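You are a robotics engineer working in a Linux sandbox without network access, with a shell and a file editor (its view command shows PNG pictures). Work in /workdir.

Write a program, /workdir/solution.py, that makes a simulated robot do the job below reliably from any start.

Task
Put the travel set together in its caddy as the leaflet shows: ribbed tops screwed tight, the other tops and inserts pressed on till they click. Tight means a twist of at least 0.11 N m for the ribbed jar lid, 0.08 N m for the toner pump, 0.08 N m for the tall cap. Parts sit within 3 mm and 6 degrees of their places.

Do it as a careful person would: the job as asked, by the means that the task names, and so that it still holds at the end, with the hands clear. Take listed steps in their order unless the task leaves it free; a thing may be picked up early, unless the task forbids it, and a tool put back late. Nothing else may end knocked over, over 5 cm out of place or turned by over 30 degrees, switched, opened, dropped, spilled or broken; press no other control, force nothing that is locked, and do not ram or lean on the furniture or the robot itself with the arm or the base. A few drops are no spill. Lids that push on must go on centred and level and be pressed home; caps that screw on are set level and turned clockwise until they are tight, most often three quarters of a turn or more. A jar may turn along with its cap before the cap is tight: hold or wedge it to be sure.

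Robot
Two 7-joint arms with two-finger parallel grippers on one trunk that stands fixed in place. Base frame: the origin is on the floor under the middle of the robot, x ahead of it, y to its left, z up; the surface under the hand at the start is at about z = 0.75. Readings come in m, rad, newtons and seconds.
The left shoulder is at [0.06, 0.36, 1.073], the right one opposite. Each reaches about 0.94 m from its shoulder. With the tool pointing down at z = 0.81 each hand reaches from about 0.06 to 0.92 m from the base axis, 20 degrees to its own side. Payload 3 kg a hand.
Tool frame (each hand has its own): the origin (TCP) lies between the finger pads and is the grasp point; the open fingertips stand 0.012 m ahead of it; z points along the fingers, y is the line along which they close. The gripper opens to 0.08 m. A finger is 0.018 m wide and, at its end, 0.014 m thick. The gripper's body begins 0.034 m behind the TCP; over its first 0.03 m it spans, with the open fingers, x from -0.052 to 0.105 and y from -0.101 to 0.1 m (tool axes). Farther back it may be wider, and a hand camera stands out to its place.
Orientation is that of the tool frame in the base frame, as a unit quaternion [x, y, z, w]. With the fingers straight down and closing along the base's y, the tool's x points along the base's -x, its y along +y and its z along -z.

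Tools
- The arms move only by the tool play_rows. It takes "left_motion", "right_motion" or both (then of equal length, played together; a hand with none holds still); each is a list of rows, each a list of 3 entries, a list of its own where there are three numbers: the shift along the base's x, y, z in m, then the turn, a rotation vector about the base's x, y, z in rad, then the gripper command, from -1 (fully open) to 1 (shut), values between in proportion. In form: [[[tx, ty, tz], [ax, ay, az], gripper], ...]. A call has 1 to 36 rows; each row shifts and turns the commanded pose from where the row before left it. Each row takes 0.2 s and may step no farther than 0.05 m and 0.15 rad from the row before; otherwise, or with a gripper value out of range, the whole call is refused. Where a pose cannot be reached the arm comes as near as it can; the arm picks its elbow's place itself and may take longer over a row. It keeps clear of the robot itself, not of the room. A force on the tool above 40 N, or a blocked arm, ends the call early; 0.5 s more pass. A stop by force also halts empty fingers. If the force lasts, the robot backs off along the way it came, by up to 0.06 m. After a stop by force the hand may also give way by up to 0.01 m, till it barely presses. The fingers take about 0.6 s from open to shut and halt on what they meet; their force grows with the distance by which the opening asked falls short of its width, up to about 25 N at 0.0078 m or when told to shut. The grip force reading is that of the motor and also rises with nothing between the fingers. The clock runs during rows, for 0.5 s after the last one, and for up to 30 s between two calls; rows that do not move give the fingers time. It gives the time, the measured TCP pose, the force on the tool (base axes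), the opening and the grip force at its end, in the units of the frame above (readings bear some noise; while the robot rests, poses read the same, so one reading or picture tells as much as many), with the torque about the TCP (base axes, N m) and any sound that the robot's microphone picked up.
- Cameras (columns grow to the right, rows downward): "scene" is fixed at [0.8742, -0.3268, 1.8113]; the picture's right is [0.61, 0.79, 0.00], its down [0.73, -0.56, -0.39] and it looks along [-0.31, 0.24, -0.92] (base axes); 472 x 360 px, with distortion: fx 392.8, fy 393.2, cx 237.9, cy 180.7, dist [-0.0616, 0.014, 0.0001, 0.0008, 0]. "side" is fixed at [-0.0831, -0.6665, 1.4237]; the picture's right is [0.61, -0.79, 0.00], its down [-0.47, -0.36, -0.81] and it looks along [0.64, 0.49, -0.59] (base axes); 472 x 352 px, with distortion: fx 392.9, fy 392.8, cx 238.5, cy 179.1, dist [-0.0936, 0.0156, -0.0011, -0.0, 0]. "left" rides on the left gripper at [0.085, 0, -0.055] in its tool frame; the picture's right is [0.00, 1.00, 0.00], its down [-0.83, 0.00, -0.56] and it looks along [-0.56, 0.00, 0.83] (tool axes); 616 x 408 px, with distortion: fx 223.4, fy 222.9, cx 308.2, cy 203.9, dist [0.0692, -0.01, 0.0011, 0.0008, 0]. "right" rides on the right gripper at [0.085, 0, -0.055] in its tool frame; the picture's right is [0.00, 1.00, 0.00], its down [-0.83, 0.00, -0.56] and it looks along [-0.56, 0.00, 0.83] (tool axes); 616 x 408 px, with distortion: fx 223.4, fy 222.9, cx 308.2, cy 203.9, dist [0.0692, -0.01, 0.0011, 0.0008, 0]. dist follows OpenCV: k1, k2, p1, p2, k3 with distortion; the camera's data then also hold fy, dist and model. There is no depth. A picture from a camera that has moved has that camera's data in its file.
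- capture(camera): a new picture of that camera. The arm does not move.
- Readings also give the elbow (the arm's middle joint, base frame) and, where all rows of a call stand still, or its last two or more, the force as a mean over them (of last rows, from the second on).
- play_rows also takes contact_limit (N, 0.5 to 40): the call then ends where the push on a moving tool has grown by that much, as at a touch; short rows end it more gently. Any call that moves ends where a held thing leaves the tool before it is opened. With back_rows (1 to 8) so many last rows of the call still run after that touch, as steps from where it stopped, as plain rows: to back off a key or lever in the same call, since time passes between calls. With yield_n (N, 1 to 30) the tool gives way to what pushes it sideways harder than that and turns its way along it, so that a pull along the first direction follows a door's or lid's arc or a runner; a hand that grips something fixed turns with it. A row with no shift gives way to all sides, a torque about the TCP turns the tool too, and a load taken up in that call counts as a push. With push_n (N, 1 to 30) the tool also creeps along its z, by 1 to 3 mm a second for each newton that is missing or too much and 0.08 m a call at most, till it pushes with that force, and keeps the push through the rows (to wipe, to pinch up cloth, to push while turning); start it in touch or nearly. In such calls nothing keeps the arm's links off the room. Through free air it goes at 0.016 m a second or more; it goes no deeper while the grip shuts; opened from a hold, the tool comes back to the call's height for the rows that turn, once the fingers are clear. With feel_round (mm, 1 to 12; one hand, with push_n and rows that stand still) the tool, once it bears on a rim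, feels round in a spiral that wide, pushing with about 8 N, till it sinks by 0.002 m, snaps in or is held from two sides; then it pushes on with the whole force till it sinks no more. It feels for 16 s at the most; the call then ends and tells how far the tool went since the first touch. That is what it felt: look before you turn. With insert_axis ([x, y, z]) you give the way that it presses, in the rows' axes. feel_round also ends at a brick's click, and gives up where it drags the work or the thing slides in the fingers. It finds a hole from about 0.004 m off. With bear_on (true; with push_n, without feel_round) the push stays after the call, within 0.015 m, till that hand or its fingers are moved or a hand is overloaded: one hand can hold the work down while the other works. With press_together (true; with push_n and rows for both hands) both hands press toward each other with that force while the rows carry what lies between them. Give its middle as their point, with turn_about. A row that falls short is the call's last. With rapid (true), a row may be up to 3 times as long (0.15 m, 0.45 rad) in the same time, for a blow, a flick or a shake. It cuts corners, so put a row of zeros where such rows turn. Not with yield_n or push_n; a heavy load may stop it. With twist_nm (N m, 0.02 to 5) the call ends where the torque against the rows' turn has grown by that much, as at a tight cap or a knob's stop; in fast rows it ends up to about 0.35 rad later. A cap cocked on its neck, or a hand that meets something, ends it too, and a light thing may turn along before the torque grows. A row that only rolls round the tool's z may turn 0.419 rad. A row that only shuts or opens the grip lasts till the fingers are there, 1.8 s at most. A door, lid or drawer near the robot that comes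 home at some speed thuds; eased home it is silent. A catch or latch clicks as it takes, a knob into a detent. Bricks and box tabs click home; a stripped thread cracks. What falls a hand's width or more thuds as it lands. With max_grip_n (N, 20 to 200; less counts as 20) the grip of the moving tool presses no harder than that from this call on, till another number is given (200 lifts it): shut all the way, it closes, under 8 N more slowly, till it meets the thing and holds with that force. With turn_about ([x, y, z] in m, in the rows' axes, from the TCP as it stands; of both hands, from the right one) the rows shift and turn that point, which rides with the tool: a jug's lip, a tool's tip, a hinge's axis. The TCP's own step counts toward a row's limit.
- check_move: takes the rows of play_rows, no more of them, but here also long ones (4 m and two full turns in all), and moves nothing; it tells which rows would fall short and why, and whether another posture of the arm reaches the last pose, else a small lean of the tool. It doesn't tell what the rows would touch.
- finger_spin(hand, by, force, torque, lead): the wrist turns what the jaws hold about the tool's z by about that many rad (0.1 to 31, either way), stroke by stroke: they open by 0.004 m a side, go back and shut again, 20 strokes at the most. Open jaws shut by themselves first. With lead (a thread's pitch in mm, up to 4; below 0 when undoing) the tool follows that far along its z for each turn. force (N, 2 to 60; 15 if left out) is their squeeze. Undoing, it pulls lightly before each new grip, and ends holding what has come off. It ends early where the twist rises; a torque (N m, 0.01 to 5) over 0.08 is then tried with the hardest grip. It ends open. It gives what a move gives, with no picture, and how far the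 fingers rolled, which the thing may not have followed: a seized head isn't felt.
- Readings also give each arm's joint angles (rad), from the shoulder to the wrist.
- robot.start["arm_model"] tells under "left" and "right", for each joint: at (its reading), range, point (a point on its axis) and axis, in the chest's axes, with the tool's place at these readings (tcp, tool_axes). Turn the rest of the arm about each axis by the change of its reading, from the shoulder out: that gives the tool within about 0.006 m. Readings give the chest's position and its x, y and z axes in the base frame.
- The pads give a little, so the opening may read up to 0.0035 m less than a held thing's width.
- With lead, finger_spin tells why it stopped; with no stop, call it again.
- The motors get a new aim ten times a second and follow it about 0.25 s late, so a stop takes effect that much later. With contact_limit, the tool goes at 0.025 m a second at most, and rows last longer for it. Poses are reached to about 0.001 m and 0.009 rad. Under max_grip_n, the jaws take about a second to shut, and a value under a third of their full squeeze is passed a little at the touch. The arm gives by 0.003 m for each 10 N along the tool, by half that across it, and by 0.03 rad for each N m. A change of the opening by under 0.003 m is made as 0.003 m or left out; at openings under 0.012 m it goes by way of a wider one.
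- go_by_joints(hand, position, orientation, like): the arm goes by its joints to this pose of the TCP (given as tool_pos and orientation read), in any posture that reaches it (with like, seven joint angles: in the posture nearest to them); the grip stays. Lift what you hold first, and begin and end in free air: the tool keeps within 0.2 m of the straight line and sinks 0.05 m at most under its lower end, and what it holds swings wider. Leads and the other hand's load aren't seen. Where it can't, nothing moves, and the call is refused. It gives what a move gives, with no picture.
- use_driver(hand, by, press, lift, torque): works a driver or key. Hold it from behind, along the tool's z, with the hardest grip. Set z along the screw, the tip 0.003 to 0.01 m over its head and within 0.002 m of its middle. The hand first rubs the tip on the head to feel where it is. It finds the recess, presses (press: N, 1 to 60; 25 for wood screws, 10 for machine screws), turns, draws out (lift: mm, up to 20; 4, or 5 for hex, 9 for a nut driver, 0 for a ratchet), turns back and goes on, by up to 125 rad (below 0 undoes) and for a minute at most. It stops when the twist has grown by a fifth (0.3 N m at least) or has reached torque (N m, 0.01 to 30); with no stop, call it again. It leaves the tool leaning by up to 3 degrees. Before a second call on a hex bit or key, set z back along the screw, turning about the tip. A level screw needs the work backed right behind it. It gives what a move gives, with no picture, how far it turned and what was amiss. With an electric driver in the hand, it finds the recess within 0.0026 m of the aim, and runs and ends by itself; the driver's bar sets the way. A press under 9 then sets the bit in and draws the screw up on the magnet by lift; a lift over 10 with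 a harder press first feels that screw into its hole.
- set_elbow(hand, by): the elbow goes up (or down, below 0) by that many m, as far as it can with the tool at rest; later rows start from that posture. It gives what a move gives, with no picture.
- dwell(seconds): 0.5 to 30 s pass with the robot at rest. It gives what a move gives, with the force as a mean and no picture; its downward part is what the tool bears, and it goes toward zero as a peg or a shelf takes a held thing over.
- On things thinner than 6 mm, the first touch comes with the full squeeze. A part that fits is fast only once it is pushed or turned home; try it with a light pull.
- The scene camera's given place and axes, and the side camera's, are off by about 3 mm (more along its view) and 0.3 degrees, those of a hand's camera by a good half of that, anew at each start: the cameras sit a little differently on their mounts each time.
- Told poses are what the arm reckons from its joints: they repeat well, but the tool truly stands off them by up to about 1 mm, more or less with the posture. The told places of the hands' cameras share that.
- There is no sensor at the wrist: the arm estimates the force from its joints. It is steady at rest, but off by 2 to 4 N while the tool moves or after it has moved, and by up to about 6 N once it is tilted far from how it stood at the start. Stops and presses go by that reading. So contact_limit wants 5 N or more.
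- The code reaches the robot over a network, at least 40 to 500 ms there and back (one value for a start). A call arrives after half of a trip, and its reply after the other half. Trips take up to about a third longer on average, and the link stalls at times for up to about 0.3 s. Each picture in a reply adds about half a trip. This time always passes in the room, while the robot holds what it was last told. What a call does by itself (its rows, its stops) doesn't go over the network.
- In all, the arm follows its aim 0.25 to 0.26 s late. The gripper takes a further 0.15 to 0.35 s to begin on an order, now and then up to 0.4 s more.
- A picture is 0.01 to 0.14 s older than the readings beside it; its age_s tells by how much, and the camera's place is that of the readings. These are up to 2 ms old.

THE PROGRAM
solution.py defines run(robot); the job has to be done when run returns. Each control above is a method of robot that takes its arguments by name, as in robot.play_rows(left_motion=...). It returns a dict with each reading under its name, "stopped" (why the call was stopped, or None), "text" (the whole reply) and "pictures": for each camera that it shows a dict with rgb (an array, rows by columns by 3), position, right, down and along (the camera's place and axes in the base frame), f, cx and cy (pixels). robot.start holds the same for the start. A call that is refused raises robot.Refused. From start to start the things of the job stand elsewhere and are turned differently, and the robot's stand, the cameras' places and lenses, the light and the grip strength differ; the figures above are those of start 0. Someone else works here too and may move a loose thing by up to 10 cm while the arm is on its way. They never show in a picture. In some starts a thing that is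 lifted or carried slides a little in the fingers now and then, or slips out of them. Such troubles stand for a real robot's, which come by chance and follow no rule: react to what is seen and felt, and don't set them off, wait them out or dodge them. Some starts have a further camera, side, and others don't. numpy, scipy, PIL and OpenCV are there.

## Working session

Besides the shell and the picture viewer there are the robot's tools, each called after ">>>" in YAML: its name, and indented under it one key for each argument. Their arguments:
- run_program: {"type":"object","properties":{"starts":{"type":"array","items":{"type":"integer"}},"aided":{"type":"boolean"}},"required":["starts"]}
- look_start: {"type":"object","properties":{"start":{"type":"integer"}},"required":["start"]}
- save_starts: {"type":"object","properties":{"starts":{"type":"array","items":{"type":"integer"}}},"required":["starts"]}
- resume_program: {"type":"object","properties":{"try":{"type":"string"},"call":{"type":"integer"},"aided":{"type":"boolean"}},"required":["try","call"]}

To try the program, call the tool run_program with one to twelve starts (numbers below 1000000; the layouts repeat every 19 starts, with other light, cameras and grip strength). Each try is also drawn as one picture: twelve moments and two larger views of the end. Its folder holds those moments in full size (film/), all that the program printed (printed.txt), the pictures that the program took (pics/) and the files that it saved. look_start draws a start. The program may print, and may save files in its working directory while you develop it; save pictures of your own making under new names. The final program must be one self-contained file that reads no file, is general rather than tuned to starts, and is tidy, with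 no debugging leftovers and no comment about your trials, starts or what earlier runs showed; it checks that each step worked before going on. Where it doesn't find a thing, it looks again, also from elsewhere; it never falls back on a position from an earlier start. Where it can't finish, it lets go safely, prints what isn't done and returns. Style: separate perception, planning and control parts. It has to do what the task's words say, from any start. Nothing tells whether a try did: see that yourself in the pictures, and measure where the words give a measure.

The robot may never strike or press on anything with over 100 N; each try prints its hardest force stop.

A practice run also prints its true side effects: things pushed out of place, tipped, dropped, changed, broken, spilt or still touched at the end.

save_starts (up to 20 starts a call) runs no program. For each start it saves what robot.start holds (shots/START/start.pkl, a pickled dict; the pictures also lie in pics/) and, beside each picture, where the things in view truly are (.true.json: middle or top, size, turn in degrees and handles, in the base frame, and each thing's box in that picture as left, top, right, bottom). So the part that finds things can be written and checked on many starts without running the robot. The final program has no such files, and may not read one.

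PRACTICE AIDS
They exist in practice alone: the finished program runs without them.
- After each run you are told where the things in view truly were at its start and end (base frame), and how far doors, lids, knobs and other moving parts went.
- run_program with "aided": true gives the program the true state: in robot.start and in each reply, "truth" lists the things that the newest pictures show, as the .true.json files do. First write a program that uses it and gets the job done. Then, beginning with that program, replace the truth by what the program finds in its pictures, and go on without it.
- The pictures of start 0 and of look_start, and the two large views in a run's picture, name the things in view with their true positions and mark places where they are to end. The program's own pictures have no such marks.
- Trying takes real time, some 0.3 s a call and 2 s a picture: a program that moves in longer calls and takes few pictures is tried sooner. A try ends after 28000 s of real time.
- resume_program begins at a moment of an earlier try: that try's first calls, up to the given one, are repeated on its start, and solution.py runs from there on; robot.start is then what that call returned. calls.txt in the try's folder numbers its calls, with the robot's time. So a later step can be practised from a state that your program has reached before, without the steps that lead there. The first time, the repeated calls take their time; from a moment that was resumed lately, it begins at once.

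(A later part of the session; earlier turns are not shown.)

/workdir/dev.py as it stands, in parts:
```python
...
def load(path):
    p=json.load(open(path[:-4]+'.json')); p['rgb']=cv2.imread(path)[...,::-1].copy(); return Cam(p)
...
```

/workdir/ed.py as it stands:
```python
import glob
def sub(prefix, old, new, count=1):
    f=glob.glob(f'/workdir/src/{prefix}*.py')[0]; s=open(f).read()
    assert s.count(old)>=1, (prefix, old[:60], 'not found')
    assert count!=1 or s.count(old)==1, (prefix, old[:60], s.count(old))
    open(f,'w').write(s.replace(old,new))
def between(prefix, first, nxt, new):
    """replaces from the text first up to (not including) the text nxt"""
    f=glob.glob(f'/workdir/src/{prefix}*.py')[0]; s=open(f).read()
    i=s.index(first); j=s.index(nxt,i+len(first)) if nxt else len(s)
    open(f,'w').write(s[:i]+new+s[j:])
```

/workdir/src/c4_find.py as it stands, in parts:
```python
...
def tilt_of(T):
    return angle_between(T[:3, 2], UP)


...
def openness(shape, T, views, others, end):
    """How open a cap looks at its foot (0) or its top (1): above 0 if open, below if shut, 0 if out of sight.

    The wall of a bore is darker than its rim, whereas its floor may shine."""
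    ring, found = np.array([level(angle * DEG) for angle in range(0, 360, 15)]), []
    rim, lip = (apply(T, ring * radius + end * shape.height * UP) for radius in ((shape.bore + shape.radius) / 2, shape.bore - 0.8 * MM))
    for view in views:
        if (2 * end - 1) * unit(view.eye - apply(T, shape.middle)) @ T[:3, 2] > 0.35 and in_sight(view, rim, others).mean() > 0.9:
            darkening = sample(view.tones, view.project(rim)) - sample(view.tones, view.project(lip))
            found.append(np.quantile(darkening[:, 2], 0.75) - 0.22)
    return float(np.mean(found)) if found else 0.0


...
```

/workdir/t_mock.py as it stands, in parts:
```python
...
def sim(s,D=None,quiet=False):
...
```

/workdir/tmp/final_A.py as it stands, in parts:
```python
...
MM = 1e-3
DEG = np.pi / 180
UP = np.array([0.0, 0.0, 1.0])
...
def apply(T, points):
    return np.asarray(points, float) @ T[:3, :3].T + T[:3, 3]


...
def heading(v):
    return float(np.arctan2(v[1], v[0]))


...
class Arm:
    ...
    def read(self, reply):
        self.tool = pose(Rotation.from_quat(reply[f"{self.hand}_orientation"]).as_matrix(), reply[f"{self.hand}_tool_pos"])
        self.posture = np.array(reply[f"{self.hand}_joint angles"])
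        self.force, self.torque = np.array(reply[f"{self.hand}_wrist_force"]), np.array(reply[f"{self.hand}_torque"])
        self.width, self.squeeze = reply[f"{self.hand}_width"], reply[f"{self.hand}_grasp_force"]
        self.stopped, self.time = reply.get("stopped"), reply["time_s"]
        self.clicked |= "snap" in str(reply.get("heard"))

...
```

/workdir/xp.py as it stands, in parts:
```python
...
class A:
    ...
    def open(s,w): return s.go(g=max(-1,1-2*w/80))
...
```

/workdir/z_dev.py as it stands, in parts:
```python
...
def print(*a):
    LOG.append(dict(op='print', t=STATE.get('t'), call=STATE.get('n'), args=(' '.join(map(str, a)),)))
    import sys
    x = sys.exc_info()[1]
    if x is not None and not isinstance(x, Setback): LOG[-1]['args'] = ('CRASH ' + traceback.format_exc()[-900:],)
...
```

```bash
cd /workdir && sed -n 290,560p src/e2_assembler.py
```

```text
            short = self.feel_in(arm, raised(tool, travel), overrun, tolerance)
            upside_down = SHAPES[name].clear and short > depth - travel - 4 * MM
            if fit == "click" and short >= tolerance and not upside_down:
                arm.press((12, 18), max(tool[2, 3], arm.tool[2, 3] - travel) - MM)
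            if arm.clicked or short < tolerance:
                return tool[2, 3]
            if fit == "screw" and short < depth - travel - 4 * MM:
                self.leave(arm, name, self.scene.seat(name))
                self.look_at_seat(arm, name)
                raise Surprise(f"the {name} stands high on its neck")
            arm.move(raised(arm.aim, arm.tool[2, 3] + depth + 0.01 - arm.aim[2, 3]), step=0.015)
            if upside_down:
                arm.grip = Grip(flipped(SHAPES[name], arm.grip.pose), arm.grip.width)
                raise Surprise(f"the {name} is upside down")
        raise Setback(f"the {name} does not go in")

    # Making fast

    def click_on(self, arm, name, home):
        """Presses a part home, first in the grip and then with the shut fingertips, and tells whether it clicked."""
        seat = self.scene.seat(name)
        arm.press((12, 19, 25), home - MM)
        self.leave(arm, name, seat)
        if not arm.clicked:
            tips = apply(seat, [0, 0, SHAPES[name].height]) + 12 * MM * UP
            arm.set_opening(0.0)
            arm.move(pose(pointing_down(heading(-arm.tool[:3, 0])), tips + (STEPS[name].travel + 6 * MM) * UP), step=0.02)
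            arm.press((25, 34), tips[2] - MM)
            arm.move(raised(arm.aim, 0.035))
        return arm.clicked

    def grip_seated(self, arm, name, foot):
        """Grips a cap in the caddy whose foot is at that place."""
        tool, width = pose(pointing_down(heading(-arm.aim[:3, 0])), foot + STEPS[name].hold * UP), STEPS[name].width
        if arm.width < width:
            arm.set_opening(self.planner.opening(name, tool, width))
        arm.move(raised(tool, max(arm.aim[2, 3] - tool[2, 3], 0)), tool, contact_limit=TOUCH + 1)
        if not arm.hold(name, standing_grips(name, True)[0]):
            arm.set_opening(width + FINGER_PLAY)
            arm.move(raised(arm.aim, standoff(name)), step=0.025)
            self.scene.lose(name, foot)
            raise Setback(f"the fingers lost the {name}")

    def regrip(self, arm, name, foot, back):
        """Opens the fingers round a cap, turns them back by an angle and grips it again. Returns the angle reached."""
        arm.let_go(self.planner.opening(name, arm.tool, arm.grip.width, WIDE_PLAY))
        arm.set_opening(arm.grip.width + FINGER_PLAY)
        back = arm.twist(back, foot, 0.14)
        self.grip_seated(arm, name, foot)
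        return back

    def screw_on(self, arm, name, run):
        """Turns a cap clockwise, briskly for the run and then in short steps, and tells whether it came tight.

        A push keeps the caddy from turning along, and a round bottle until its thread is at its end. Such a bottle is
        then turned on until the fingers have room to open wide."""
        step, seat = STEPS[name], self.scene.seat(name)
        thread, axis, square = 2 * np.pi * step.turns, seat[:3, 3], SHAPES[step.onto].square
        stride, options = (10 * DEG, dict(push_n=12, max_grip_n=24)) if square else (30 * DEG, dict(push_n=16))
        ahead, behind = self.planner.turning_range(arm.hand, arm.posture, arm.tool, name)
        turned, feel = 0.0, ThreadFeel()
        for _ in range(STROKES):
            roomy = square or self.planner.opening(name, arm.tool, step.width, WIDE_PLAY) > step.width + 0.8 * WIDE_PLAY
            if feel.tight and roomy or turned > 2 * thread + np.pi:
                break
            if ahead < stride * (1 if feel.height else 2):
                foot = axis + step.travel * max(1 - turned / thread, 0) * UP
                back = self.regrip(arm, name, foot, min(behind, max(run - turned, 0) + 20 * stride))
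                ahead, behind, feel.height = ahead + back, behind - back, None
            if turned < run - stride:
                done = -arm.twist(-min(ahead, run - turned), axis, 0.14, push_n=7, twist_nm=0.3)
                run = run * (not arm.stopped)
            else:
                done = -arm.twist(-min(ahead, stride), axis, 0.09, **options)
                feel.note(done, arm.tool[2, 3], arm.torque[2], square)
            turned, ahead, behind = turned + done, ahead - done, behind + done
        self.leave(arm, name, seat)
        return feel.tight

    def square_up(self, arm, name):
        """Turns a square bottle by its cap from the stop at which screwing has left it to the middle of its well's play."""
        scene, bottle, askew = self.scene, STEPS[name].onto, -WELL_PLAY
        for _ in range(2):
            seat = scene.seat(name)
            self.grip_seated(arm, name, seat[:3, 3])
            arm.twist(-askew, seat[:3, 3], 0.03)
            self.leave(arm, name, seat)
            scene.carry(scene.stack(name), scene.seat(bottle))
            self.observer.follow_socket(name, "seat", [arm.look()])
            askew = wrapped(heading(scene.poses[bottle][:3, 0]) - heading(scene.poses["caddy"][:3, 0]), np.pi / 2)
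            if abs(askew) < 3.5 * DEG:
                break

    def look_at_seat(self, arm, name):
        """Looks at a part that has been put on its seat, if need be from a second side. Notes where it is."""
        hover, views = arm.aim, [arm.look()]
        self.observer.measure_seated(name, views)
        if not self.scene.on_seat(name):
            self.observer.measure_seated(name, views + self.look_from_aside(arm, hover, self.scene.seat(name)[:3, 3], arm.boxes))
            self.go(arm, hover)

    def screw_home(self, arm, name):
        """Screws a cap on, and once more if it is then seen to stand too high. Tells whether it came tight."""
        tight = self.screw_on(arm, name, 2 * np.pi * STEPS[name].turns - 35 * DEG)
        self.look_at_seat(arm, name)
        if self.scene.on_socket(name) and not self.scene.on_seat(name):
            self.grip_seated(arm, name, self.scene.poses[name][:3, 3])
            tight = self.screw_on(arm, name, 0)
        return tight and (name in self.scene.missing or self.scene.on_socket(name))

    def fasten(self, arm, name, home):
        """Lets the inserted part go or makes it fast. It counts as placed if it is heard, felt or seen to be so."""
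        scene, step = self.scene, STEPS[name]
        if step.fit == "screw":
            sure = self.screw_home(arm, name)
        elif step.fit == "click":
            sure = self.click_on(arm, name, home)
            if not sure:
                self.look_at_seat(arm, name)
        else:
            self.leave(arm, name, scene.seat(name))
            self.look_at_seat(arm, name)
            sure = scene.on_seat(name)
        if not sure:
            if step.fit == "loose" or not scene.on_socket(name):
                raise Setback(f"the {name} is not in its place")
            scene.doubtful.append(name)
        unseen = name in scene.missing
        scene.settle(name)
        if unseen:
            self.check_well(name)
        elif step.fit == "screw" and SHAPES[step.onto].square:
            self.square_up(arm, name)

    def fasten_where_it_is(self, plan):
        """Makes a part fast that already rests on its catch or its thread; lifting it might take its carrier along."""
        name, seat = plan.name, self.scene.seat(plan.name)
        arm, _ = self.approach(plan, self.planner.opening(name, plan.tool, plan.grip.width))
        self.grip_seated(arm, name, np.r_[seat[:2, 3], self.scene.poses[name][2, 3]])
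        self.fasten(arm, name, seat[2, 3] + STEPS[name].hold)

    # The job

    def deliver(self, arm, goals):
        """Takes the held part to one of the goals."""
        name, kind = arm.load, goals.kind
        if kind == "floor":
            self.set_down(arm, goals)
        elif kind == "seat":
            self.fasten(arm, name, self.insert(arm, kind))
        else:
            self.insert(arm, kind)
            self.leave(arm, name, self.scene.socket(name, kind))

    def put_aside(self, arm):
        """Puts the held part where it can well be taken anew; failing that, on any free spot."""
        name = arm.load
        for goals in itertools.chain(self.planner.rests(name), [None]):
            goals = goals or self.planner.rests_as_held(name, (arm.aim @ arm.grip.pose)[:3, :3])
            if self.planner.release(arm.hand, arm.posture, name, arm.grip, goals) is not None:
                self.attempt(self.deliver, arm, goals)
            if not arm.load:
                break

    def lower(self, arm):
        """The last resort for freeing a hand: the part is let go on whatever is under it."""
        start = arm.aim
        arm.move(raised(start, TABLE - start[2, 3]), step=5 * MM, contact_limit=TOUCH)
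        self.scene.lose(arm.load, arm.tool[:3, 3])
        arm.let_go(min(arm.grip.width + FINGER_PLAY, 0.08))
        arm.move(start)

    def free_hands(self):
        for arm, means in itertools.product(self.arms.values(), (self.put_aside, self.put_aside, self.lower)):
            if arm.load:
                self.attempt(means, arm)

    def attempt(self, action, *arguments):
        """Does something that may go wrong in any way, and returns its result, or None if it did go wrong."""
        try:
            return action(*arguments)
        except Exception as setback:
            print(f"Setback: {setback}.")
            if isinstance(setback, Slip):
                self.scene.lose(setback.name, setback.place)

    def carry_out(self, plan):
        scene, name, shape = self.scene, plan.name, SHAPES[plan.name]
        if shape.bore and not shape.clear and lies(scene.poses[name]) and name not in scene.oriented:
            self.look_into(name)
        elif isinstance(plan, Shove):
            self.shove(plan)
        elif plan.goals.kind == "seat" and STEPS[name].fit != "loose" and scene.on_socket(name):
            self.fasten_where_it_is(plan)
        else:
            self.deliver(self.pick(plan), plan.goals)

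    def advance(self, name):
        """Does the next thing on the way to placing a part, and tells whether there was one. Failed plans are noted."""
        scene = self.scene
        if name not in scene.poses and name not in scene.missing:
            scene.lose(name, scene.poses["right mat" if name in RIGHT_MAT_PARTS else "left mat"][:3, 3])
        while scene.missing:
            self.search(next(iter(scene.missing)))
        plan = name in scene.poses and self.planner.next_move(name)
        try:
            if plan:
                self.carry_out(plan)
        except Setback as setback:
            self.planner.failures += [plan] * (not isinstance(setback, Surprise))
            raise
        return bool(plan)

    def due(self, name):
        """Whether a part is the next one that its well needs, and there is time left."""
        waiting = [other for other in self.scene.agenda if well_of(other) == well_of(name)]
        return [name] == waiting[:1] and max(arm.time for arm in self.arms.values()) - self.start_time < PATIENCE

    def pursue(self, name):
        """Works on a part until it is in place, there is nothing left to try or the setbacks pile up."""
        outcomes = []
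        while self.due(name) and False not in outcomes and outcomes.count(None) < SETBACKS and len(outcomes) < MOVES:
            outcomes.append(self.attempt(self.advance, name))
            self.free_hands()

    def place(self, name):
        """Places a part; if that does not succeed, the whole table is looked over anew for a second go."""
        self.pursue(name)
        if self.due(name):
            self.attempt(self.survey)
            self.pursue(name)

    def place_all(self):
        """Places the parts in the leaflet's order, and then comes back to those that gave trouble."""
        failures = dict.fromkeys(STEPS, 0)
        while names := [name for name in self.scene.agenda if self.due(name) and failures[name] < 3]:
            name = min(names, key=failures.get)
            self.place(name)
            failures[name] += self.due(name)

    def work(self):
        """Surveys the table, puts the set together and looks it over; what has come out again is put back."""
        if any(self.attempt(self.survey) for _ in range(2)):
            for _ in range(3):
                self.place_all()
                if self.attempt(self.check_set) is not False:
                    break

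    def finish(self):
        """Lets go of what is still held, takes the hands away and reports."""
        self.free_hands()
        for arm in self.arms.values():
            self.attempt(self.park, arm)
        left_over = self.scene.agenda
        if left_over:
            print(f"Not done: {', '.join(left_over)}.")
        if self.scene.doubtful:
            print(f"In place, but not sure to be fast: {', '.join(self.scene.doubtful)}.")
        if not left_over and not self.scene.doubtful:
            print("The travel set is complete.")


def run(robot):
    assembler = Assembler(robot)
    try:
        assembler.work()
    finally:
        assembler.finish()
```

```bash
cd /workdir && cat src/c5_scene.py && cat src/b5_job.py && sed -n 284,300p src/d2_planner.py
```

```text
def bare_ground(views, table, mats):
    """Points of the table top and its mats, each with the radius of the empty ground round it."""
    cell = 5 * MM
    grid, within = raster(table, cell, 3 * cell)
    places, total = np.dstack([grid, np.full(grid.shape[:2], (TABLE + MAT) / 2)]), 0
    for view in views:
        tones = sample(view.tones, view.project(places))
        seen = in_sight(view, places.reshape(-1, 3)).reshape(grid.shape[:2])
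        total = total + seen * np.where(likeness(tones, "wood") + likeness(tones, "mat") > 4 * STRAY, 1, -0.7)
    empty = (total > 0) | (floor_under(places, mats) > TABLE)
    empty = cv2.morphologyEx(empty.astype(np.uint8), cv2.MORPH_CLOSE, np.ones((3, 3)))
    inland = cv2.distanceTransform(within.astype(np.uint8), cv2.DIST_L2, 5) * cell - 0.025
    radii = np.minimum(cv2.distanceTransform(empty, cv2.DIST_L2, 5) * cell, inland)
    return places[::3, ::3].reshape(-1, 3), radii[::3, ::3].ravel()


class Scene:
    """What is known about the things on the table."""

    def __init__(self):
        self.poses = {}
        self.placed = []
        self.doubtful = []
        self.units = []
        self.missing = {}
        self.oriented = set()
        self.table = self.bare = None

    @property
    def mats(self):
        return [(SHAPES[name], self.poses[name]) for name in ("left mat", "right mat") if name in self.poses]

    @property
    def slabs(self):
        """The flat things on which a part may come to rest."""
        return [*self.mats, (SHAPES["caddy"], self.poses["caddy"])]

    @property
    def loose(self):
        return [name for name in self.poses if name in STEPS and name not in self.placed]

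    @property
    def agenda(self):
        """The parts and the units that have yet to be placed, in the leaflet's order."""
        within = {part: name for name in self.units for part in UNITS[name]}
        return list(dict.fromkeys(within.get(name, name) for name in ORDER if name not in self.placed))

    def put(self, name, T):
        """Notes where a part is. The ball always counts as upright."""
        self.poses[name] = pose(None, apply(T, SHAPES[name].middle) - SHAPES[name].middle) if name == "roller ball" else rigid(T)
        self.missing.pop(name, None)

    def lose(self, name, place):
        """Notes that a part has to be looked for round a place."""
        self.poses.pop(name, None)
        self.oriented.discard(name)
        self.placed = [part for part in self.placed if part != name]
        self.missing[name] = place

    def lose_stack(self, stack):
        """Notes that the parts in a well have come out of it. Those that are fast on each other go on as a unit."""
        place = self.poses[stack[0]][:3, 3]
        for name in stack:
            self.lose(name, place)
        for name in [name for name, parts in UNITS.items() if set(parts) <= set(stack)][-1:]:
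            self.missing = {name: place, **{part: spot for part, spot in self.missing.items() if part not in UNITS[name]}}
            self.units.append(name)

    def settle(self, name):
        """Notes that a part or a unit is in its place."""
        seen, self.units = self.poses.pop(name, None), [other for other in self.units if other != name]
        for part in UNITS.get(name, (name,)):
            self.put(part, seen if STEPS[part].onto == "caddy" else self.seat(part))
            self.placed.append(part)

    def carry(self, names, T):
        """Moves things together, so that the first of them gets that pose."""
        motion = T @ inverse(self.poses[names[0]])
        self.poses.update({name: rigid(motion @ self.poses[name]) for name in names})

    def things(self, ignore=()):
        """The shapes and poses of all that rises above the mats."""
        return [(SHAPES[name], T) for name, T in self.poses.items() if name not in ignore and not name.endswith("mat")]

    def obstacles(self, ignore=()):
        """Points on the things; the basket counts as taller for its handles and wares."""
        clouds = [apply(T, shape.sparse_cloud * [1, 1, 1.25 if shape is SHAPES["basket"] else 1])
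                  for shape, T in self.things(ignore)]
        return np.vstack([np.zeros((0, 3)), *clouds])

    def seat(self, name):
        """Where a part belongs, going by the nearest of its carriers that is in place."""
        onto, (x, y) = STEPS[name].onto, WELLS.get(name, (0, 0))
        base = self.poses[onto] if onto == "caddy" or onto in self.placed else self.seat(onto)
        return base @ pose(None, [x * MM, y * MM, STEPS[name].seat])

    def socket(self, name, kind):
        """The pose of a part in its "seat", or of the pump as it hangs in its "stand" or loose in the bottle's "neck"."""
        if kind == "stand":
            return self.poses["pump stand"] @ PUMP_IN_STAND
        return raised(self.seat(name), (kind == "neck") * STEPS[name].travel)

    def on_seat(self, name):
        return name in self.poses and apart(SHAPES[name], self.poses[name], self.seat(name)) < 2.5 * MM

    def on_socket(self, name):
        """Whether a part is on its seat, or about as high above it as its catch or its thread begins."""
        heights = np.linspace(0, STEPS[name].travel, 4) if name in self.poses else ()
        return any(apart(SHAPES[name], self.poses[name], raised(self.seat(name), height)) < 3 * MM for height in heights)

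    def holders(self, name, kind):
        """The things that make up the socket of a part."""
        return ("pump stand",) if kind == "stand" else ("caddy", *self.stack(name))

    def depth(self, name, kind):
        """How far the foot of a part in its socket is below the socket's rim."""
        rim = max(self.poses[part][2, 3] + SHAPES[part].height for part in self.holders(name, kind))
        return rim - self.socket(name, kind)[2, 3]

    def stack(self, name):
        """The parts that are in place in the well where this one belongs, the lowest first."""
        return tuple(part for part in self.placed if well_of(part) == well_of(name))

    def loose_near(self, places, but):
        """The loose parts near any of the places, those first that are the most in a hand's way."""
        gaps = {}
        for name in set(self.loose) - {but}:
            cloud = apply(self.poses[name], SHAPES[name].sparse_cloud)
            distances = np.linalg.norm(cloud[:, None, :2] - np.array(places)[:, :2], axis=2).min(1)
            if distances.min() < 0.13:
                gaps[name] = (distances - 2 * (cloud[:, 2] - TABLE)).min()
        return sorted(gaps, key=gaps.get)

    def free_spots(self, name, shun):
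        """A few flat, empty spots with their costs: the more room round them and the nearer to the part, the better."""
        reach, (points, radii) = SHAPES[name].reach, self.bare
        flat = floor_under(points, self.mats, reach + 6 * MM) == floor_under(points, self.mats, -reach - 6 * MM)
        points = points[flat & (radii > reach + 6 * MM)]
        points[:, 2] = floor_under(points, self.mats)
        gaps = cKDTree(self.obstacles((name,))[:, :2]).query(points[:, :2])[0] - reach
        origin = self.poses.get(name, self.poses["caddy"])[:3, 3]
        costs = 2 * np.linalg.norm(points - origin, axis=1) + 0.03 / np.clip(gaps, MM, 0.12)
        from_mats = np.min([np.abs(apply(inverse(mat), points)[:, :2]).max(1) for _, mat in self.mats], axis=0)
        costs[(gaps < 12 * MM) | (from_mats > 0.3) | (points[:, 0] > self.poses["leaflet"][0, 3])] = np.inf
        for place in shun:
            costs[np.linalg.norm(points[:, :2] - place[:2], axis=1) < 0.14 + reach] = np.inf
        spots = []
        while len(spots) < 12 and np.isfinite(costs).any():
            spots.append((costs.min(), points[costs.argmin()]))
            costs[np.linalg.norm(points - spots[-1][1], axis=1) < 0.06] = np.inf
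        return spots


@dataclass
class Step:
    """Where a part goes and how it is handled. Lengths are given in mm and kept in m."""

    onto: str  # what it goes into or onto
    fit: str  # "loose", "click" or "screw"
    seat: float  # the height of its foot above the foot of that
    travel: float  # how far above its seat it is let go, or meets its catch or its thread
    width: float  # its width where it is held
    hold: float  # the height of the TCP above its foot when it is held from above
    turns: float = 0.0  # the length of its thread

    def __post_init__(self):
        self.seat, self.travel, self.width, self.hold = np.array([self.seat, self.travel, self.width, self.hold]) * MM


# In the order of the leaflet.
STEPS = {
    "brush handle": Step("caddy", "loose", 6, 0, 23.6, 38),
    "lip balm": Step("caddy", "loose", 6, 0, 19.4, 32),
    "square jar": Step("caddy", "loose", 6, 0, 47.2, 33),
    "brush head": Step("brush handle", "click", 45.5, 6.5, 31.2, 15),
    "cream refill": Step("square jar", "loose", 3.5, 4, 32.8, 48),
    "wide cover": Step("brush head", "click", 3.5, 1.5, 31.6, 20),
    "balm cap": Step("lip balm", "click", 31.6, 1.5, 20.4, 19),
    "jar lid": Step("square jar", "screw", 32.3, 3.4, 47.6, 19, 1.25),
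    "talc shaker": Step("caddy", "loose", 6, 0, 37.8, 45),
    "roller bottle": Step("caddy", "loose", 6, 0, 34.4, 45),
    "toner bottle": Step("caddy", "loose", 6, 0, 34.8, 60),
    "sifter": Step("talc shaker", "click", 59.8, 1, 31.8, 20),
    "ball holder": Step("roller bottle", "click", 56.7, 6.2, 25.8, 22),
    "toner pump": Step("toner bottle", "screw", 14, 4.5, 27.2, 75, 1.5),
    "talc cap": Step("talc shaker", "click", 59.8, 1.2, 37.4, 18),
    "roller ball": Step("ball holder", "loose", 10, 5, 20, 19),
    "pump button": Step("toner pump", "click", 79.2, 1.2, 17.6, 16),
    "tall cap": Step("roller bottle", "screw", 56, 3.5, 34.4, 29, 1.25),
    "narrow cover": Step("toner pump", "click", 73.8, 1.4, 26, 20),
}
ORDER = tuple(STEPS)


def carriers(name):
    """The part and those that carry it, down to the one that stands in the caddy."""
    onto = STEPS[name].onto
    return [name] + ([] if onto == "caddy" else carriers(onto))


def lift_of(name):
    """How high the foot of a part belongs above that of the one that stands in the well."""
    return sum(STEPS[part].seat for part in carriers(name)[:-1])


@cache
def stacked(names):
    """One shape for parts that have been put together; the first of them stands in the caddy."""
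    base = SHAPES[names[0]]
    if len(names) == 1:
        return base
    widest = max(names[1:], key=lambda name: SHAPES[name].radius)
    coats = [(material, top and top + lift_of(widest) / MM) for material, top in SHAPES[widest].paint]
    return Shape(*(lathe.lifted(lift_of(name)) for name in names for lathe in SHAPES[name].lathes),
                 paint=[(base.paint[0][0], base.solids[0].profile[:, 1].max() / MM), *coats])


def define_units():
    """Parts that are fast on each other can be handled as one. Enters these units in the tables, and returns their parts."""
    units = {}
    for top in (name for name in ORDER if STEPS[name].fit != "loose"):
        base, step = carriers(top)[-1], STEPS[top]
        name = f"{base} with the {top}"
        units[name] = tuple(part for part in ORDER[:ORDER.index(top) + 1] if carriers(part)[-1] == base)
        SHAPES[name], WELLS[name] = stacked(units[name]), WELLS[base]
        STEPS[name] = Step("caddy", "loose", STEPS[base].seat / MM, 0, step.width / MM, (lift_of(top) + step.hold) / MM)
    return units


UNITS = define_units()


def well_of(name):
    return WELLS[carriers(name)[-1]]



    def rests_as_held(self, name, R):
        """Places to leave a part whose axes can only be turned about the vertical."""
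        shape, spots = SHAPES[name], self.scene.free_spots(name, ())
        lift, turned = resting_heights(shape, R[None]) * UP, [turn(yaw * DEG * UP) @ R for yaw in range(0, 360, 45)]
        poses = np.reshape([pose(axes, spot + lift - axes @ shape.heart) for _, spot in spots for axes in turned], (-1, 4, 4))
        return Goals("floor", poses, np.repeat([cost for cost, _ in spots], len(turned)))

    def grasp_costs(self, name, tools, hands):
        """The costs of grasping the part at these tool poses with the better of the hands."""
        ignore = (name, "pump stand") if name == "toner pump" else (name,)
        costs = crowding(self.room(tools, hull(STEPS[name].width + FINGER_PLAY, standoff(name)), ignore))
        return costs + np.min([self.strain(hand, tools)[0] for hand in hands] + [np.full(len(tools), np.inf)], axis=0)

    def releases(self, name, grip, goals):
        """The tool poses that leave a part so gripped at one of the goals, and their costs."""
        tools = goals.poses @ inverse(grip.pose)
```

```bash
cd /workdir && cat t_mock.py && cat mock_all.sh && cat runs/040_start109/printed.txt | head -60; ls runs/040_start109 | head -20; cat z_seed.py
```

```text
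"""Control flow and routes against a kinematic mock of the robot; perception is replaced by the stored survey."""
from lib import *
use('a_','b1','b2','b3','b4','b5','c1','c2','c3','c4','c5','c6','d1','d2','e1','e2')
import types
class Refused(Exception): pass
def raised_seed(K,T,q):
    for _ in range(3):
        points,axes,R,p=K.forward(q); e=np.r_[T[:3,3]-p[0],0.3*rotvec_of(T[:3,:3]@R[0].T)]; J=np.concatenate([np.cross(axes,p[:,None]-points),0.3*axes],2)[0].T; q=q+np.linalg.pinv(J)@e
    return q
class Fake:
    Refused=Refused
    def __init__(s,start):
        s.start=start; s.K={h:Kinematics(start['arm_model'][h],pose(np.array(start['chest axes']).T,start['chest position'])) for h in HANDS}
        s.q={h:np.array(start[h+'_joint angles']) for h in HANDS}; s.w={h:0.08 for h in HANDS}; s.held={h:0 for h in HANDS}; s.t=0; s.pics=0; s.jumps=0; s.turned=0; s.bad=[]
        s.start={**start,**s.reply()}
    def reply(s,**k):
        o=dict(stopped=None,time_s=s.t)
        for h in HANDS:
            T=s.K[h].tools(s.q[h])[0]; o.update({h+'_tool_pos':T[:3,3],h+'_orientation':Rotation.from_matrix(T[:3,:3]).as_quat(),h+'_joint angles':s.q[h],h+'_wrist_force':[0,0,0],h+'_width':s.w[h],h+'_torque':[0,0,0],h+'_grasp_force':25})
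        return {**o,**k}
    def play_rows(s,**k):
        h='left' if 'left_motion' in k else 'right'; rows=k[h+'_motion']; assert 1<=len(rows)<=36; T=s.K[h].tools(s.q[h])[0]; extra={}; s.t+=0.8
        for d,w,g in rows:
            assert np.linalg.norm(d)<=0.05 and np.linalg.norm(w)<=0.15 and -1<=g<=1,(d,w,g)
            T=pose(turn(w)@T[:3,:3],T[:3,3]+d); (q,),(ok,)=s.K[h].solve(T,s.q[h],False,8); s.q[h]=q=raised_seed(s.K[h],T,q) if ok else q; s.t+=max(0.2,np.linalg.norm(d)/0.025*('contact_limit' in k))
            if not ok: s.bad.append('unreach %s %s %s %s'%(h,T[:3,3].round(2),q.round(2),[x for x in k if 'motion' not in x]))
            if g<1 and 0.04*(1-g)>s.held[h]: s.held[h]=0
            s.w[h]=max(0.04*(1-g),s.held[h])
            if 'push_n' in k:
                s.turned-=w[2]
                if s.turned>2*np.pi*STEPS[s.job.arms[h].load].turns: extra[h+'_torque']=[0,0,0.5]
                else: T=raised(T,w[2]*0.003/2/np.pi); s.q[h]=raised_seed(s.K[h],T,q)
        if k.get('contact_limit',0)>10: extra['heard']='snap'; s.turned=0
        if k.get('contact_limit',0)==TOUCH: s.turned=0
        return s.reply(**extra)
    def go_by_joints(s,hand,position,orientation,like):
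        (q,),(ok,)=s.K[hand].solve(pose(Rotation.from_quat(orientation).as_matrix(),position),np.array(like),False,20)
        if not ok: raise Refused()
        s.t+=0.8+2*np.abs(q-s.q[hand]).max(); s.q[hand]=q; s.jumps+=1; return s.reply()
def sim(s,D=None,quiet=False):
    D=D or {n:v[0] for n,v in pickle.load(open(f'tmp/det{s}.pkl','rb')).items()}; R=Fake(pickle.load(open(f'shots/{s%19}/start.pkl','rb'))); J=R.job=Assembler(R); S=J.scene; out=[]; t0=time.time()
    def look(a): R.pics+=1; R.t+=0.5; return types.SimpleNamespace(eye=apply(a.tool,CAMERA_MOUNT[:3,3]))
    hold=Arm.hold
    def held(a,name,grip): R.held[a.hand]=grip.width; return hold(a,name,grip)
    for a in J.arms.values(): a.look=types.MethodType(look,a); a.calibrate=lambda v:None; a.hold=types.MethodType(held,a)
    def fixtures(v): S.poses.update({n:D[n] for n in ("left mat", "right mat", "leaflet", "basket", "caddy", "pump stand")}); S.table,S.bare=pickle.load(open(f'tmp/bare{s}.pkl','rb')); return True
    def parts(names,views,c,r):
        if len(views)<6: out.append('%d views'%len(views))
        for n in names: S.put(n,D[n])
    O=J.observer; O.find_fixtures=fixtures; O.find_parts=parts; O.confirm=O.follow_socket=lambda *a:True; O.check_neighbours=lambda *a:None; O.orient=lambda n,v:S.oriented.add(n); O.grip_seen=lambda n,held,v:held; O.measure_seated=lambda n,v:S.put(n,S.seat(n))
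    pick,deliver=J.pick,J.deliver; now={}
    J.shove=lambda p:(out.append('SHOVE '+p.name),S.put(p.name,shifted(S.poses[p.name],p.shift)))
    def pick_(p):
        now.update(p=p,a=tilt_of(S.poses[p.name]),start=S.poses[p.name][:3,3],room=J.planner.room(p.tool[None],hull(p.grip.width+FINGER_PLAY,standoff(p.name)),(p.name,))[0],t=R.t); return pick(p)
    def deliver_(arm,goals):
        deliver(arm,goals); p=now['p']
        if goals.kind!='seat': out.append('%s:%s %.0f>%.0f%s w%.0f %.0fcm'%(p.name,p.hand[0],now['a']/DEG,tilt_of(S.poses[p.name])/DEG,goals.kind[0],p.grip.width*1000,100*np.linalg.norm(S.poses[p.name][:3,3]-now['start'])))
        if now['room']<2*MM: out.append('tight %s %.1f'%(p.name,now['room']*1000))
        if R.t-now['t']>90: out.append('slow %s %.0f'%(p.name,R.t-now['t']))
    J.pick,J.deliver=pick_,deliver_; globals()['print']=lambda *a,**k: out.append(' '.join(map(str,a)).upper())
    try: J.work(); J.finish()
    except Setback as x: out.append('STOP %s'%x)
    finally: del globals()['print']
    left=S.agenda
    print(s,'cpu %.0f t %.0f pics %d jumps %d'%(time.time()-t0,R.t,R.pics,R.jumps),'LEFT %s'%left if left else '',R.bad[:1] or '',' | '.join(out),flush=True)
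if __name__=='__main__':
    for s in (list(map(int,sys.argv[1:])) or STARTS): sim(s)
export OMP_NUM_THREADS=1 OPENBLAS_NUM_THREADS=1
(python t_mock.py 0 2 3 4 5 7 9 10 11 12 > tmp/o1 2>&1 &  python t_mock.py 13 14 15 16 17 18 20 25 27 > tmp/o2 2>&1; wait); cat tmp/o1 tmp/o2 | cut -c1-520
Setback: the wide cover slipped out of the fingers.
Setback: the wide cover is not quite where it seemed to be.
Setback: the fingers met something on their way to the wide cover.
Setback: the wide cover is not quite where it seemed to be.
Setback: the wide cover is upside down.
Setback: the wide cover has been moved.
Setback: the wide cover cannot be brought to its place as it is held.
Not done: roller ball, tall cap.
calls.txt
film
film.png
pics
printed.txt
solution.py
_survey = Assembler.survey
def _seeded(self):
    if not self.scene.placed:
        views = self.overview()
        for name in ORDER[:SEEDED]:
            self.scene.put(name, self.scene.seat(name)); self.scene.settle(name)
    return _survey(self)
Assembler.survey = _seeded
```

```bash
cd /workdir && cat raw.py && cat src/c6_observer.py
```

```text
"""helpers for runs without log.pkl.  python raw.py RUN x,y,z half lo hi [n=..] : crops round a point"""
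from logv import *
def rawviews(r,lo=1,hi=9999):
    out=[]
    for f in sorted(glob.glob(rundir(r)+'/pics/*.png'),key=lambda f:int(f.split('/')[-1].split('_')[0])):
        n,h=f.split('/')[-1][:-4].split('_'); n=int(n)
        if lo<=n<=hi and h in HANDS:
            v=View(loadpic(f),h,0.08); v.index=n; out.append(v)
    return out
if __name__=='__main__':
    opt=dict(a.split('=') for a in sys.argv if '=' in a)
    P=np.array(eval(sys.argv[2]))/1000; ims=[]; size=int(opt.get('s',200))
    for v in rawviews(sys.argv[1],int(sys.argv[4]),int(sys.argv[5])):
        if v.framed(v.project(P)) and np.linalg.norm(P-v.eye)<float(opt.get('d',0.35)):
            im=np.ascontiguousarray(crop(v,P,float(sys.argv[3])/1000,size)[...,::-1]); im=cv2.resize(im,(size,size)); cv2.putText(im,str(v.index)+v.hand[0],(3,14),0,0.5,(0,255,255),2); ims.append(im)
    print(len(ims)); ims=ims[::int(opt.get('e',1))][:int(opt.get('m',24))]
    n=int(opt.get('n',6)); ims+=[0*ims[0]]*(-len(ims)%n)
    cv2.imwrite('tmp/a.png',np.vstack([np.hstack(ims[i:i+n]) for i in range(0,len(ims),n)]))
class Observer:
    """Keeps the scene up to date from the pictures of the hands' cameras."""

    CLOSE = (9, 7, 5, 3, 2, 2)

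    def __init__(self, scene):
        self.scene, self.random = scene, np.random.default_rng(0)

    def evidence(self, views, ignore=()):
        evidence = Evidence(views, self.scene.table)
        for shape, T in self.scene.things(ignore):
            evidence.explain(shape, T)
        return evidence

    def find_fixtures(self, views):
        """Finds the table, the two mats, what stands behind them and the caddy between them; tells if all were seen."""
        scene, askew = self.scene, [-0.2, 0, 0.2]
        scene.table = find_table(views)
        evidence = Evidence(views, scene.table, ("wood",))
        fits = {name: find_standing(SHAPES[name], evidence, around([0.5, side], np.array([0.35, 0.3])), askew, self.random)
                for name, side in (("left mat", 0.3), ("right mat", -0.4))}
        middle = (fits["left mat"].pose[:2, 3] + fits["right mat"].pose[:2, 3]) / 2
        evidence = Evidence(views, scene.table)
        for name, area, yaws, lean in (("basket", around(middle + [0.325, -0.25], np.array([0.125, 0.25])), askew, 0),
                                       ("leaflet", around(middle + [0.275, 0.2], np.array([0.125, 0.3])), askew, LEAFLET_LEAN),
                                       ("caddy", around(middle, 0.2), CADDY_YAWS, 0)):
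            fits[name] = find_standing(SHAPES[name], evidence, area, yaws, self.random, lean)
            evidence.explain(SHAPES[name], fits[name].pose)
        fits["pump stand"] = fit_pose(SHAPES["pump stand"], fits["left mat"].pose @ STAND_ON_MAT, views,
                                      stiffness([3 * MM, 3 * MM, MM], 0.002))
        if scene.placed:
            del fits["caddy"]
        scene.poses.update({name: fit.pose for name, fit in fits.items()})
        scene.bare = bare_ground(views, scene.table, scene.mats)
        return all(fit.worth > 0.6 for name, fit in fits.items() if name not in ("basket", "pump stand"))

    def find_caddy(self, views):
        """Finds the caddy after it has been moved, and tells whether it was seen."""
        names = ("caddy", *self.scene.placed)
        area = around(self.scene.poses["caddy"][:3, 3], 0.15)
        fit = find_standing(SHAPES["caddy"], self.evidence(views, names), area, CADDY_YAWS, self.random)
        turned_round = self.scene.placed and fit.pose[:3, 0] @ self.scene.poses["caddy"][:3, 0] < 0
        if fit.worth > 0.6:
            self.scene.carry(names, fit.pose @ pose(turn(np.pi * UP)) if turned_round else fit.pose)
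        return fit.worth > 0.6

    def find_part(self, name, evidence, centre, reach):
        """The best fit for a loose part round a point: on the table, or else on top of the caddy."""
        scene = self.scene
        others = scene.things((name,))
        top = apply(scene.poses["caddy"], np.c_[around([0, 0], np.array([0.105, 0.068])), np.zeros(4)])
        fits = [find_loose(name, evidence, around(centre, reach, scene.table), LOW, others, scene.slabs, self.random)]
        if fits[0].worth < CONVINCING and floor_under(centre, scene.slabs, reach) > HIGH[0]:
            fits.append(find_loose(name, evidence, around(centre, reach, top[:, :2]), HIGH, others, scene.slabs, self.random))
        return max(fits, key=lambda fit: fit.worth)

    def find_parts(self, names, views, centre, reach):
        """Looks for loose parts round a point. Those that are not seen for sure count as missing."""
        scene, evidence = self.scene, self.evidence(views, names)
        for name in names:
            scene.lose(name, scene.poses[name][:3, 3] if name in scene.poses else scene.missing.get(name, centre))
        for name in sorted(names, key=LOOSE_ORDER.index):
            fit = self.find_part(name, evidence, centre, reach)
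            if fit.worth > CREDIBLE:
                scene.put(name, fit.pose)
                evidence.explain(SHAPES[name], fit.pose)

    def confirm(self, name, views):
        """Measures a loose part closely, and tells whether the newest picture still shows it."""
        scene, shape = self.scene, SHAPES[name]
        evidence, others, before = self.evidence(views, (name,)), scene.things((name,)), scene.poses[name]
        heart = apply(before, shape.heart)
        fit = judged(evidence, shape, evidence.votes(shape), fit_loose(shape, before, views, others, scene.slabs, self.CLOSE))
        if fit.worth < PLAIN:
            afresh = self.find_part(name, evidence, heart, 0.03)
            fit = afresh if afresh.worth > fit.worth + 0.15 else fit
        covered = coverage(self.evidence(views[-1:], (name,)), shape, fit.pose)
        unmoved = apart(shape, fit.pose, before) < 3 * MM and fit.support + 0.5 * covered > 0.55
        if covered < -0.3 or not (unmoved or fit.worth > CREDIBLE):
            scene.lose(name, heart)
            return False
        reversed_cap = shape.bore and fit.pose[:3, 2] @ before[:3, 2] < -0.7
        scene.put(name, aligned(shape, flipped(shape, fit.pose) if reversed_cap else fit.pose, before))
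        if shape.bore and not shape.clear and not lies(fit.pose):
            self.orient(name, views)
        return True

    def orient(self, name, views):
        """Turns the pose of a cap end for end if its top looks more open than its foot."""
        shape, T = SHAPES[name], self.scene.poses[name]
        foot, top = (openness(shape, T, views, self.scene.things((name,)), end) for end in (0, 1))
        self.scene.put(name, flipped(shape, T) if top > foot else T)
        self.scene.oriented.add(name)

    def check_neighbours(self, views, but=None):
        """Notes the loose parts near the camera as missing if their places are seen to be empty."""
        evidence = self.evidence(views[-1:])
        for name in set(self.scene.loose) - {but}:
            heart = apply(self.scene.poses[name], SHAPES[name].heart)
            if np.linalg.norm(heart - views[-1].eye) < 0.3 and coverage(evidence, SHAPES[name], self.scene.poses[name]) < -0.7:
                self.scene.lose(name, heart)

    def follow(self, names, shape, prior, views, others, play):
        """Measures an upright thing that is about so near its prior pose, and moves those that ride on it along.

        Tells whether it was seen."""
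        tie = stiffness([play, play, 0.7 * MM], [0.001, 0.001, 0.1])
        fits = [fit_pose(shape, prior, views, tie, others, reaches) for reaches in (self.CLOSE, self.CLOSE[3:])]
        fit = max(fits, key=lambda fit: fit.support - 0.05 * apart(shape, fit.pose, prior) / play)
        seen = fit.support > 0.33 and fit.points > 20 and apart(shape, fit.pose, prior) < 4 * play
        if seen:
            self.scene.carry(names, fit.pose)
        return seen

    def follow_fixture(self, name, riders, floor, views):
        T = upright(self.scene.poses[name])
        return self.follow((name, *riders), SHAPES[name], raised(T, floor - T[2, 3]), views, self.scene.things((name,)), 3 * MM)

    def follow_caddy(self, views):
        return self.follow_fixture("caddy", self.scene.placed, TABLE, views)

    def follow_socket(self, name, kind, views):
        """Measures where the socket of a part is now, and tells whether it was seen."""
        scene, stack = self.scene, self.scene.stack(name)
        if kind == "stand":
            return self.follow_fixture("pump stand", (), MAT, views)
        caddy_seen = self.follow_caddy(views)
        if not (stack and caddy_seen):
            return caddy_seen
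        prior = pose(upright(scene.poses[stack[0]])[:3, :3], scene.seat(stack[0])[:3, 3])
        scene.carry(stack, prior)
        return self.follow(stack, stacked(stack), prior, views, scene.things(stack), 1.2 * MM)

    def grip_seen(self, name, held, view):
        """The pose of a held part in the tool frame. It may have slid down, swung about the line between the pads,
        or sit cocked between them."""
        shape, close_up, bare = SHAPES[name], view.from_tool(), copy.copy(view)
        bare.load = None
        evidence = self.evidence([bare])
        votes, down = evidence.votes(shape), -view.tool[2, :3] * [1, 0, 1]

        def rated(T, cocking=0.003, swinging=0.003):
            tie = stiffness([2 * MM, 0.2 * MM, 3 * MM], [cocking, swinging, 0.003])
            fit = fit_pose(shape, T, [close_up], tie, (), (12, *self.CLOSE), pivot=inverse(T)[:3, 3] + PAD_MIDDLE * T[2, :3])
            unlikely, fit.pose = 0.4 * turn_between(fit.pose, held), view.tool @ fit.pose
            judged(evidence, shape, votes, fit).worth -= unlikely
            return fit

        slid = [rated(shifted(held, slide * MM * down)) for slide in range(5, 26, 5)]
        swung = [rated(pose(turn([0, angle * DEG, 0]), slide * MM * down) @ held, swinging=0.15)
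                 for angle in range(-75, 76, 15) for slide in (0, 7, 16)]
        cocked = [rated(shifted(turned_about(held, [side * DEG, angle * DEG, 0], PAD_MIDDLE * UP), slide * MM * down), 0.1, 0.15)
                  for side, angle, slide in [*itertools.product((-15, 15), range(-45, 46, 15), [0]),
                                             *itertools.product((-7, 7), [0], (0, 7, 16))]]
        best = rated(held)
        for fits, margin in [(slid, 0.17), (swung, 0.17), (cocked, 0.3)][:1 if name == "roller ball" else 3]:
            other = max(fits, key=lambda fit: fit.worth)
            distinct = apart(shape, other.pose, best.pose) > 4 * MM or turn_between(other.pose, best.pose) > 8 * DEG
            if other.worth > best.worth + (margin if distinct else 0.45):
                best = other
        seen = inverse(view.tool) @ best.pose
        return seen if best.support > 0.3 and apart(shape, seen, held) > 2 * MM else held

    def measure_seated(self, name, views):
        """Measures a part that has been put on its seat. If it is not seen there, it counts as missing."""
        scene, shape = self.scene, SHAPES[name]
        scene.put(name, scene.seat(name))
        self.follow_socket(name, "seat", views)
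        seat = scene.seat(name)
        fit = fit_pose(shape, seat, views, stiffness(2 * MM, [0.05, 0.05, 0.1]), scene.things((name,)), self.CLOSE)
        if fit.support + 0.3 * coverage(self.evidence(views, carriers(name)), shape, fit.pose) > 0.4:
            scene.put(name, fit.pose)
        else:
            scene.lose(name, seat[:3, 3])
```

```bash
cd /workdir && python - <<'E'
from ed import *
sub('c4','''    rim, lip = (apply(T, ring * radius + end * shape.height * UP) for radius in ((shape.bore + shape.radius) / 2, shape.bore - 0.8 * MM))
''','''    radii = (shape.bore + shape.radius) / 2, shape.bore - 0.8 * MM
    rim, lip = (apply(T, ring * radius + end * shape.height * UP) for radius in radii)
''')
E
awk 'length>130 {print FILENAME": "FNR": "length}' src/*.py
cat > t_109.py <<'E'
import sys; sys.argv=sys.argv[:1]
exec(open('t_mock.py').read().split("if __name__")[0])
D={n:v[0] for n,v in pickle.load(open('tmp/det14.pkl','rb')).items()}
for n,T in D.items(): print(n,(T[:3,3]*1000).round(0),round(tilt_of(T)/DEG),round(heading(T[:3,0])/DEG))
sim(14,D)
E
python t_109.py; python raw.py 40_109 620,-250,760 90 1 400 e=6 m=24 d=0.3
```

```text
left mat [546. 172. 749.] 0 -4
right mat [ 544. -406.  749.] 0 0
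leaflet [730. 145. 750.] 31 -4
basket [ 866. -346.  750.] 0 0
caddy [ 595. -123.  750.] 0 -89
pump stand [638. 266. 756.] 0 -4
square jar [558. 210. 756.] 0 32
toner bottle [543.  99. 756.] 0 44
jar lid [461.  86. 756.] 0 7
roller bottle [613. 129. 756.] 0 -79
cream refill [473. 153. 756.] 0 1
lip balm [629. 203. 756.] 0 152
toner pump [386. 189. 767.] 88 118
balm cap [583. 286. 756.] 0 -22
pump button [455.  23. 751.] 0 70
ball holder [629.  22. 753.] 15 -3
narrow cover [446. 300. 756.] 0 3
talc shaker [ 463. -426.  756.] 0 5
tall cap [ 440. -341.  756.] 0 171
talc cap [ 569. -372.  756.] 0 2
brush handle [ 652. -416.  756.] 0 19
brush head [ 646. -534.  756.] 0 169
sifter [ 508. -285.  756.] 0 -3
roller ball [ 646. -260.  750.] 0 -20
wide cover [ 535. -497.  751.] 0 1
14 cpu 24 t 876 pics 114 jumps 5   roller ball:r 0>0f w20 23cm | tight roller ball 0.1 | ball holder:l 15>0f w26 4cm | toner pump:l 88>0s w27 26cm | slow toner pump 91 | THE TRAVEL SET IS COMPLETE.
35
```

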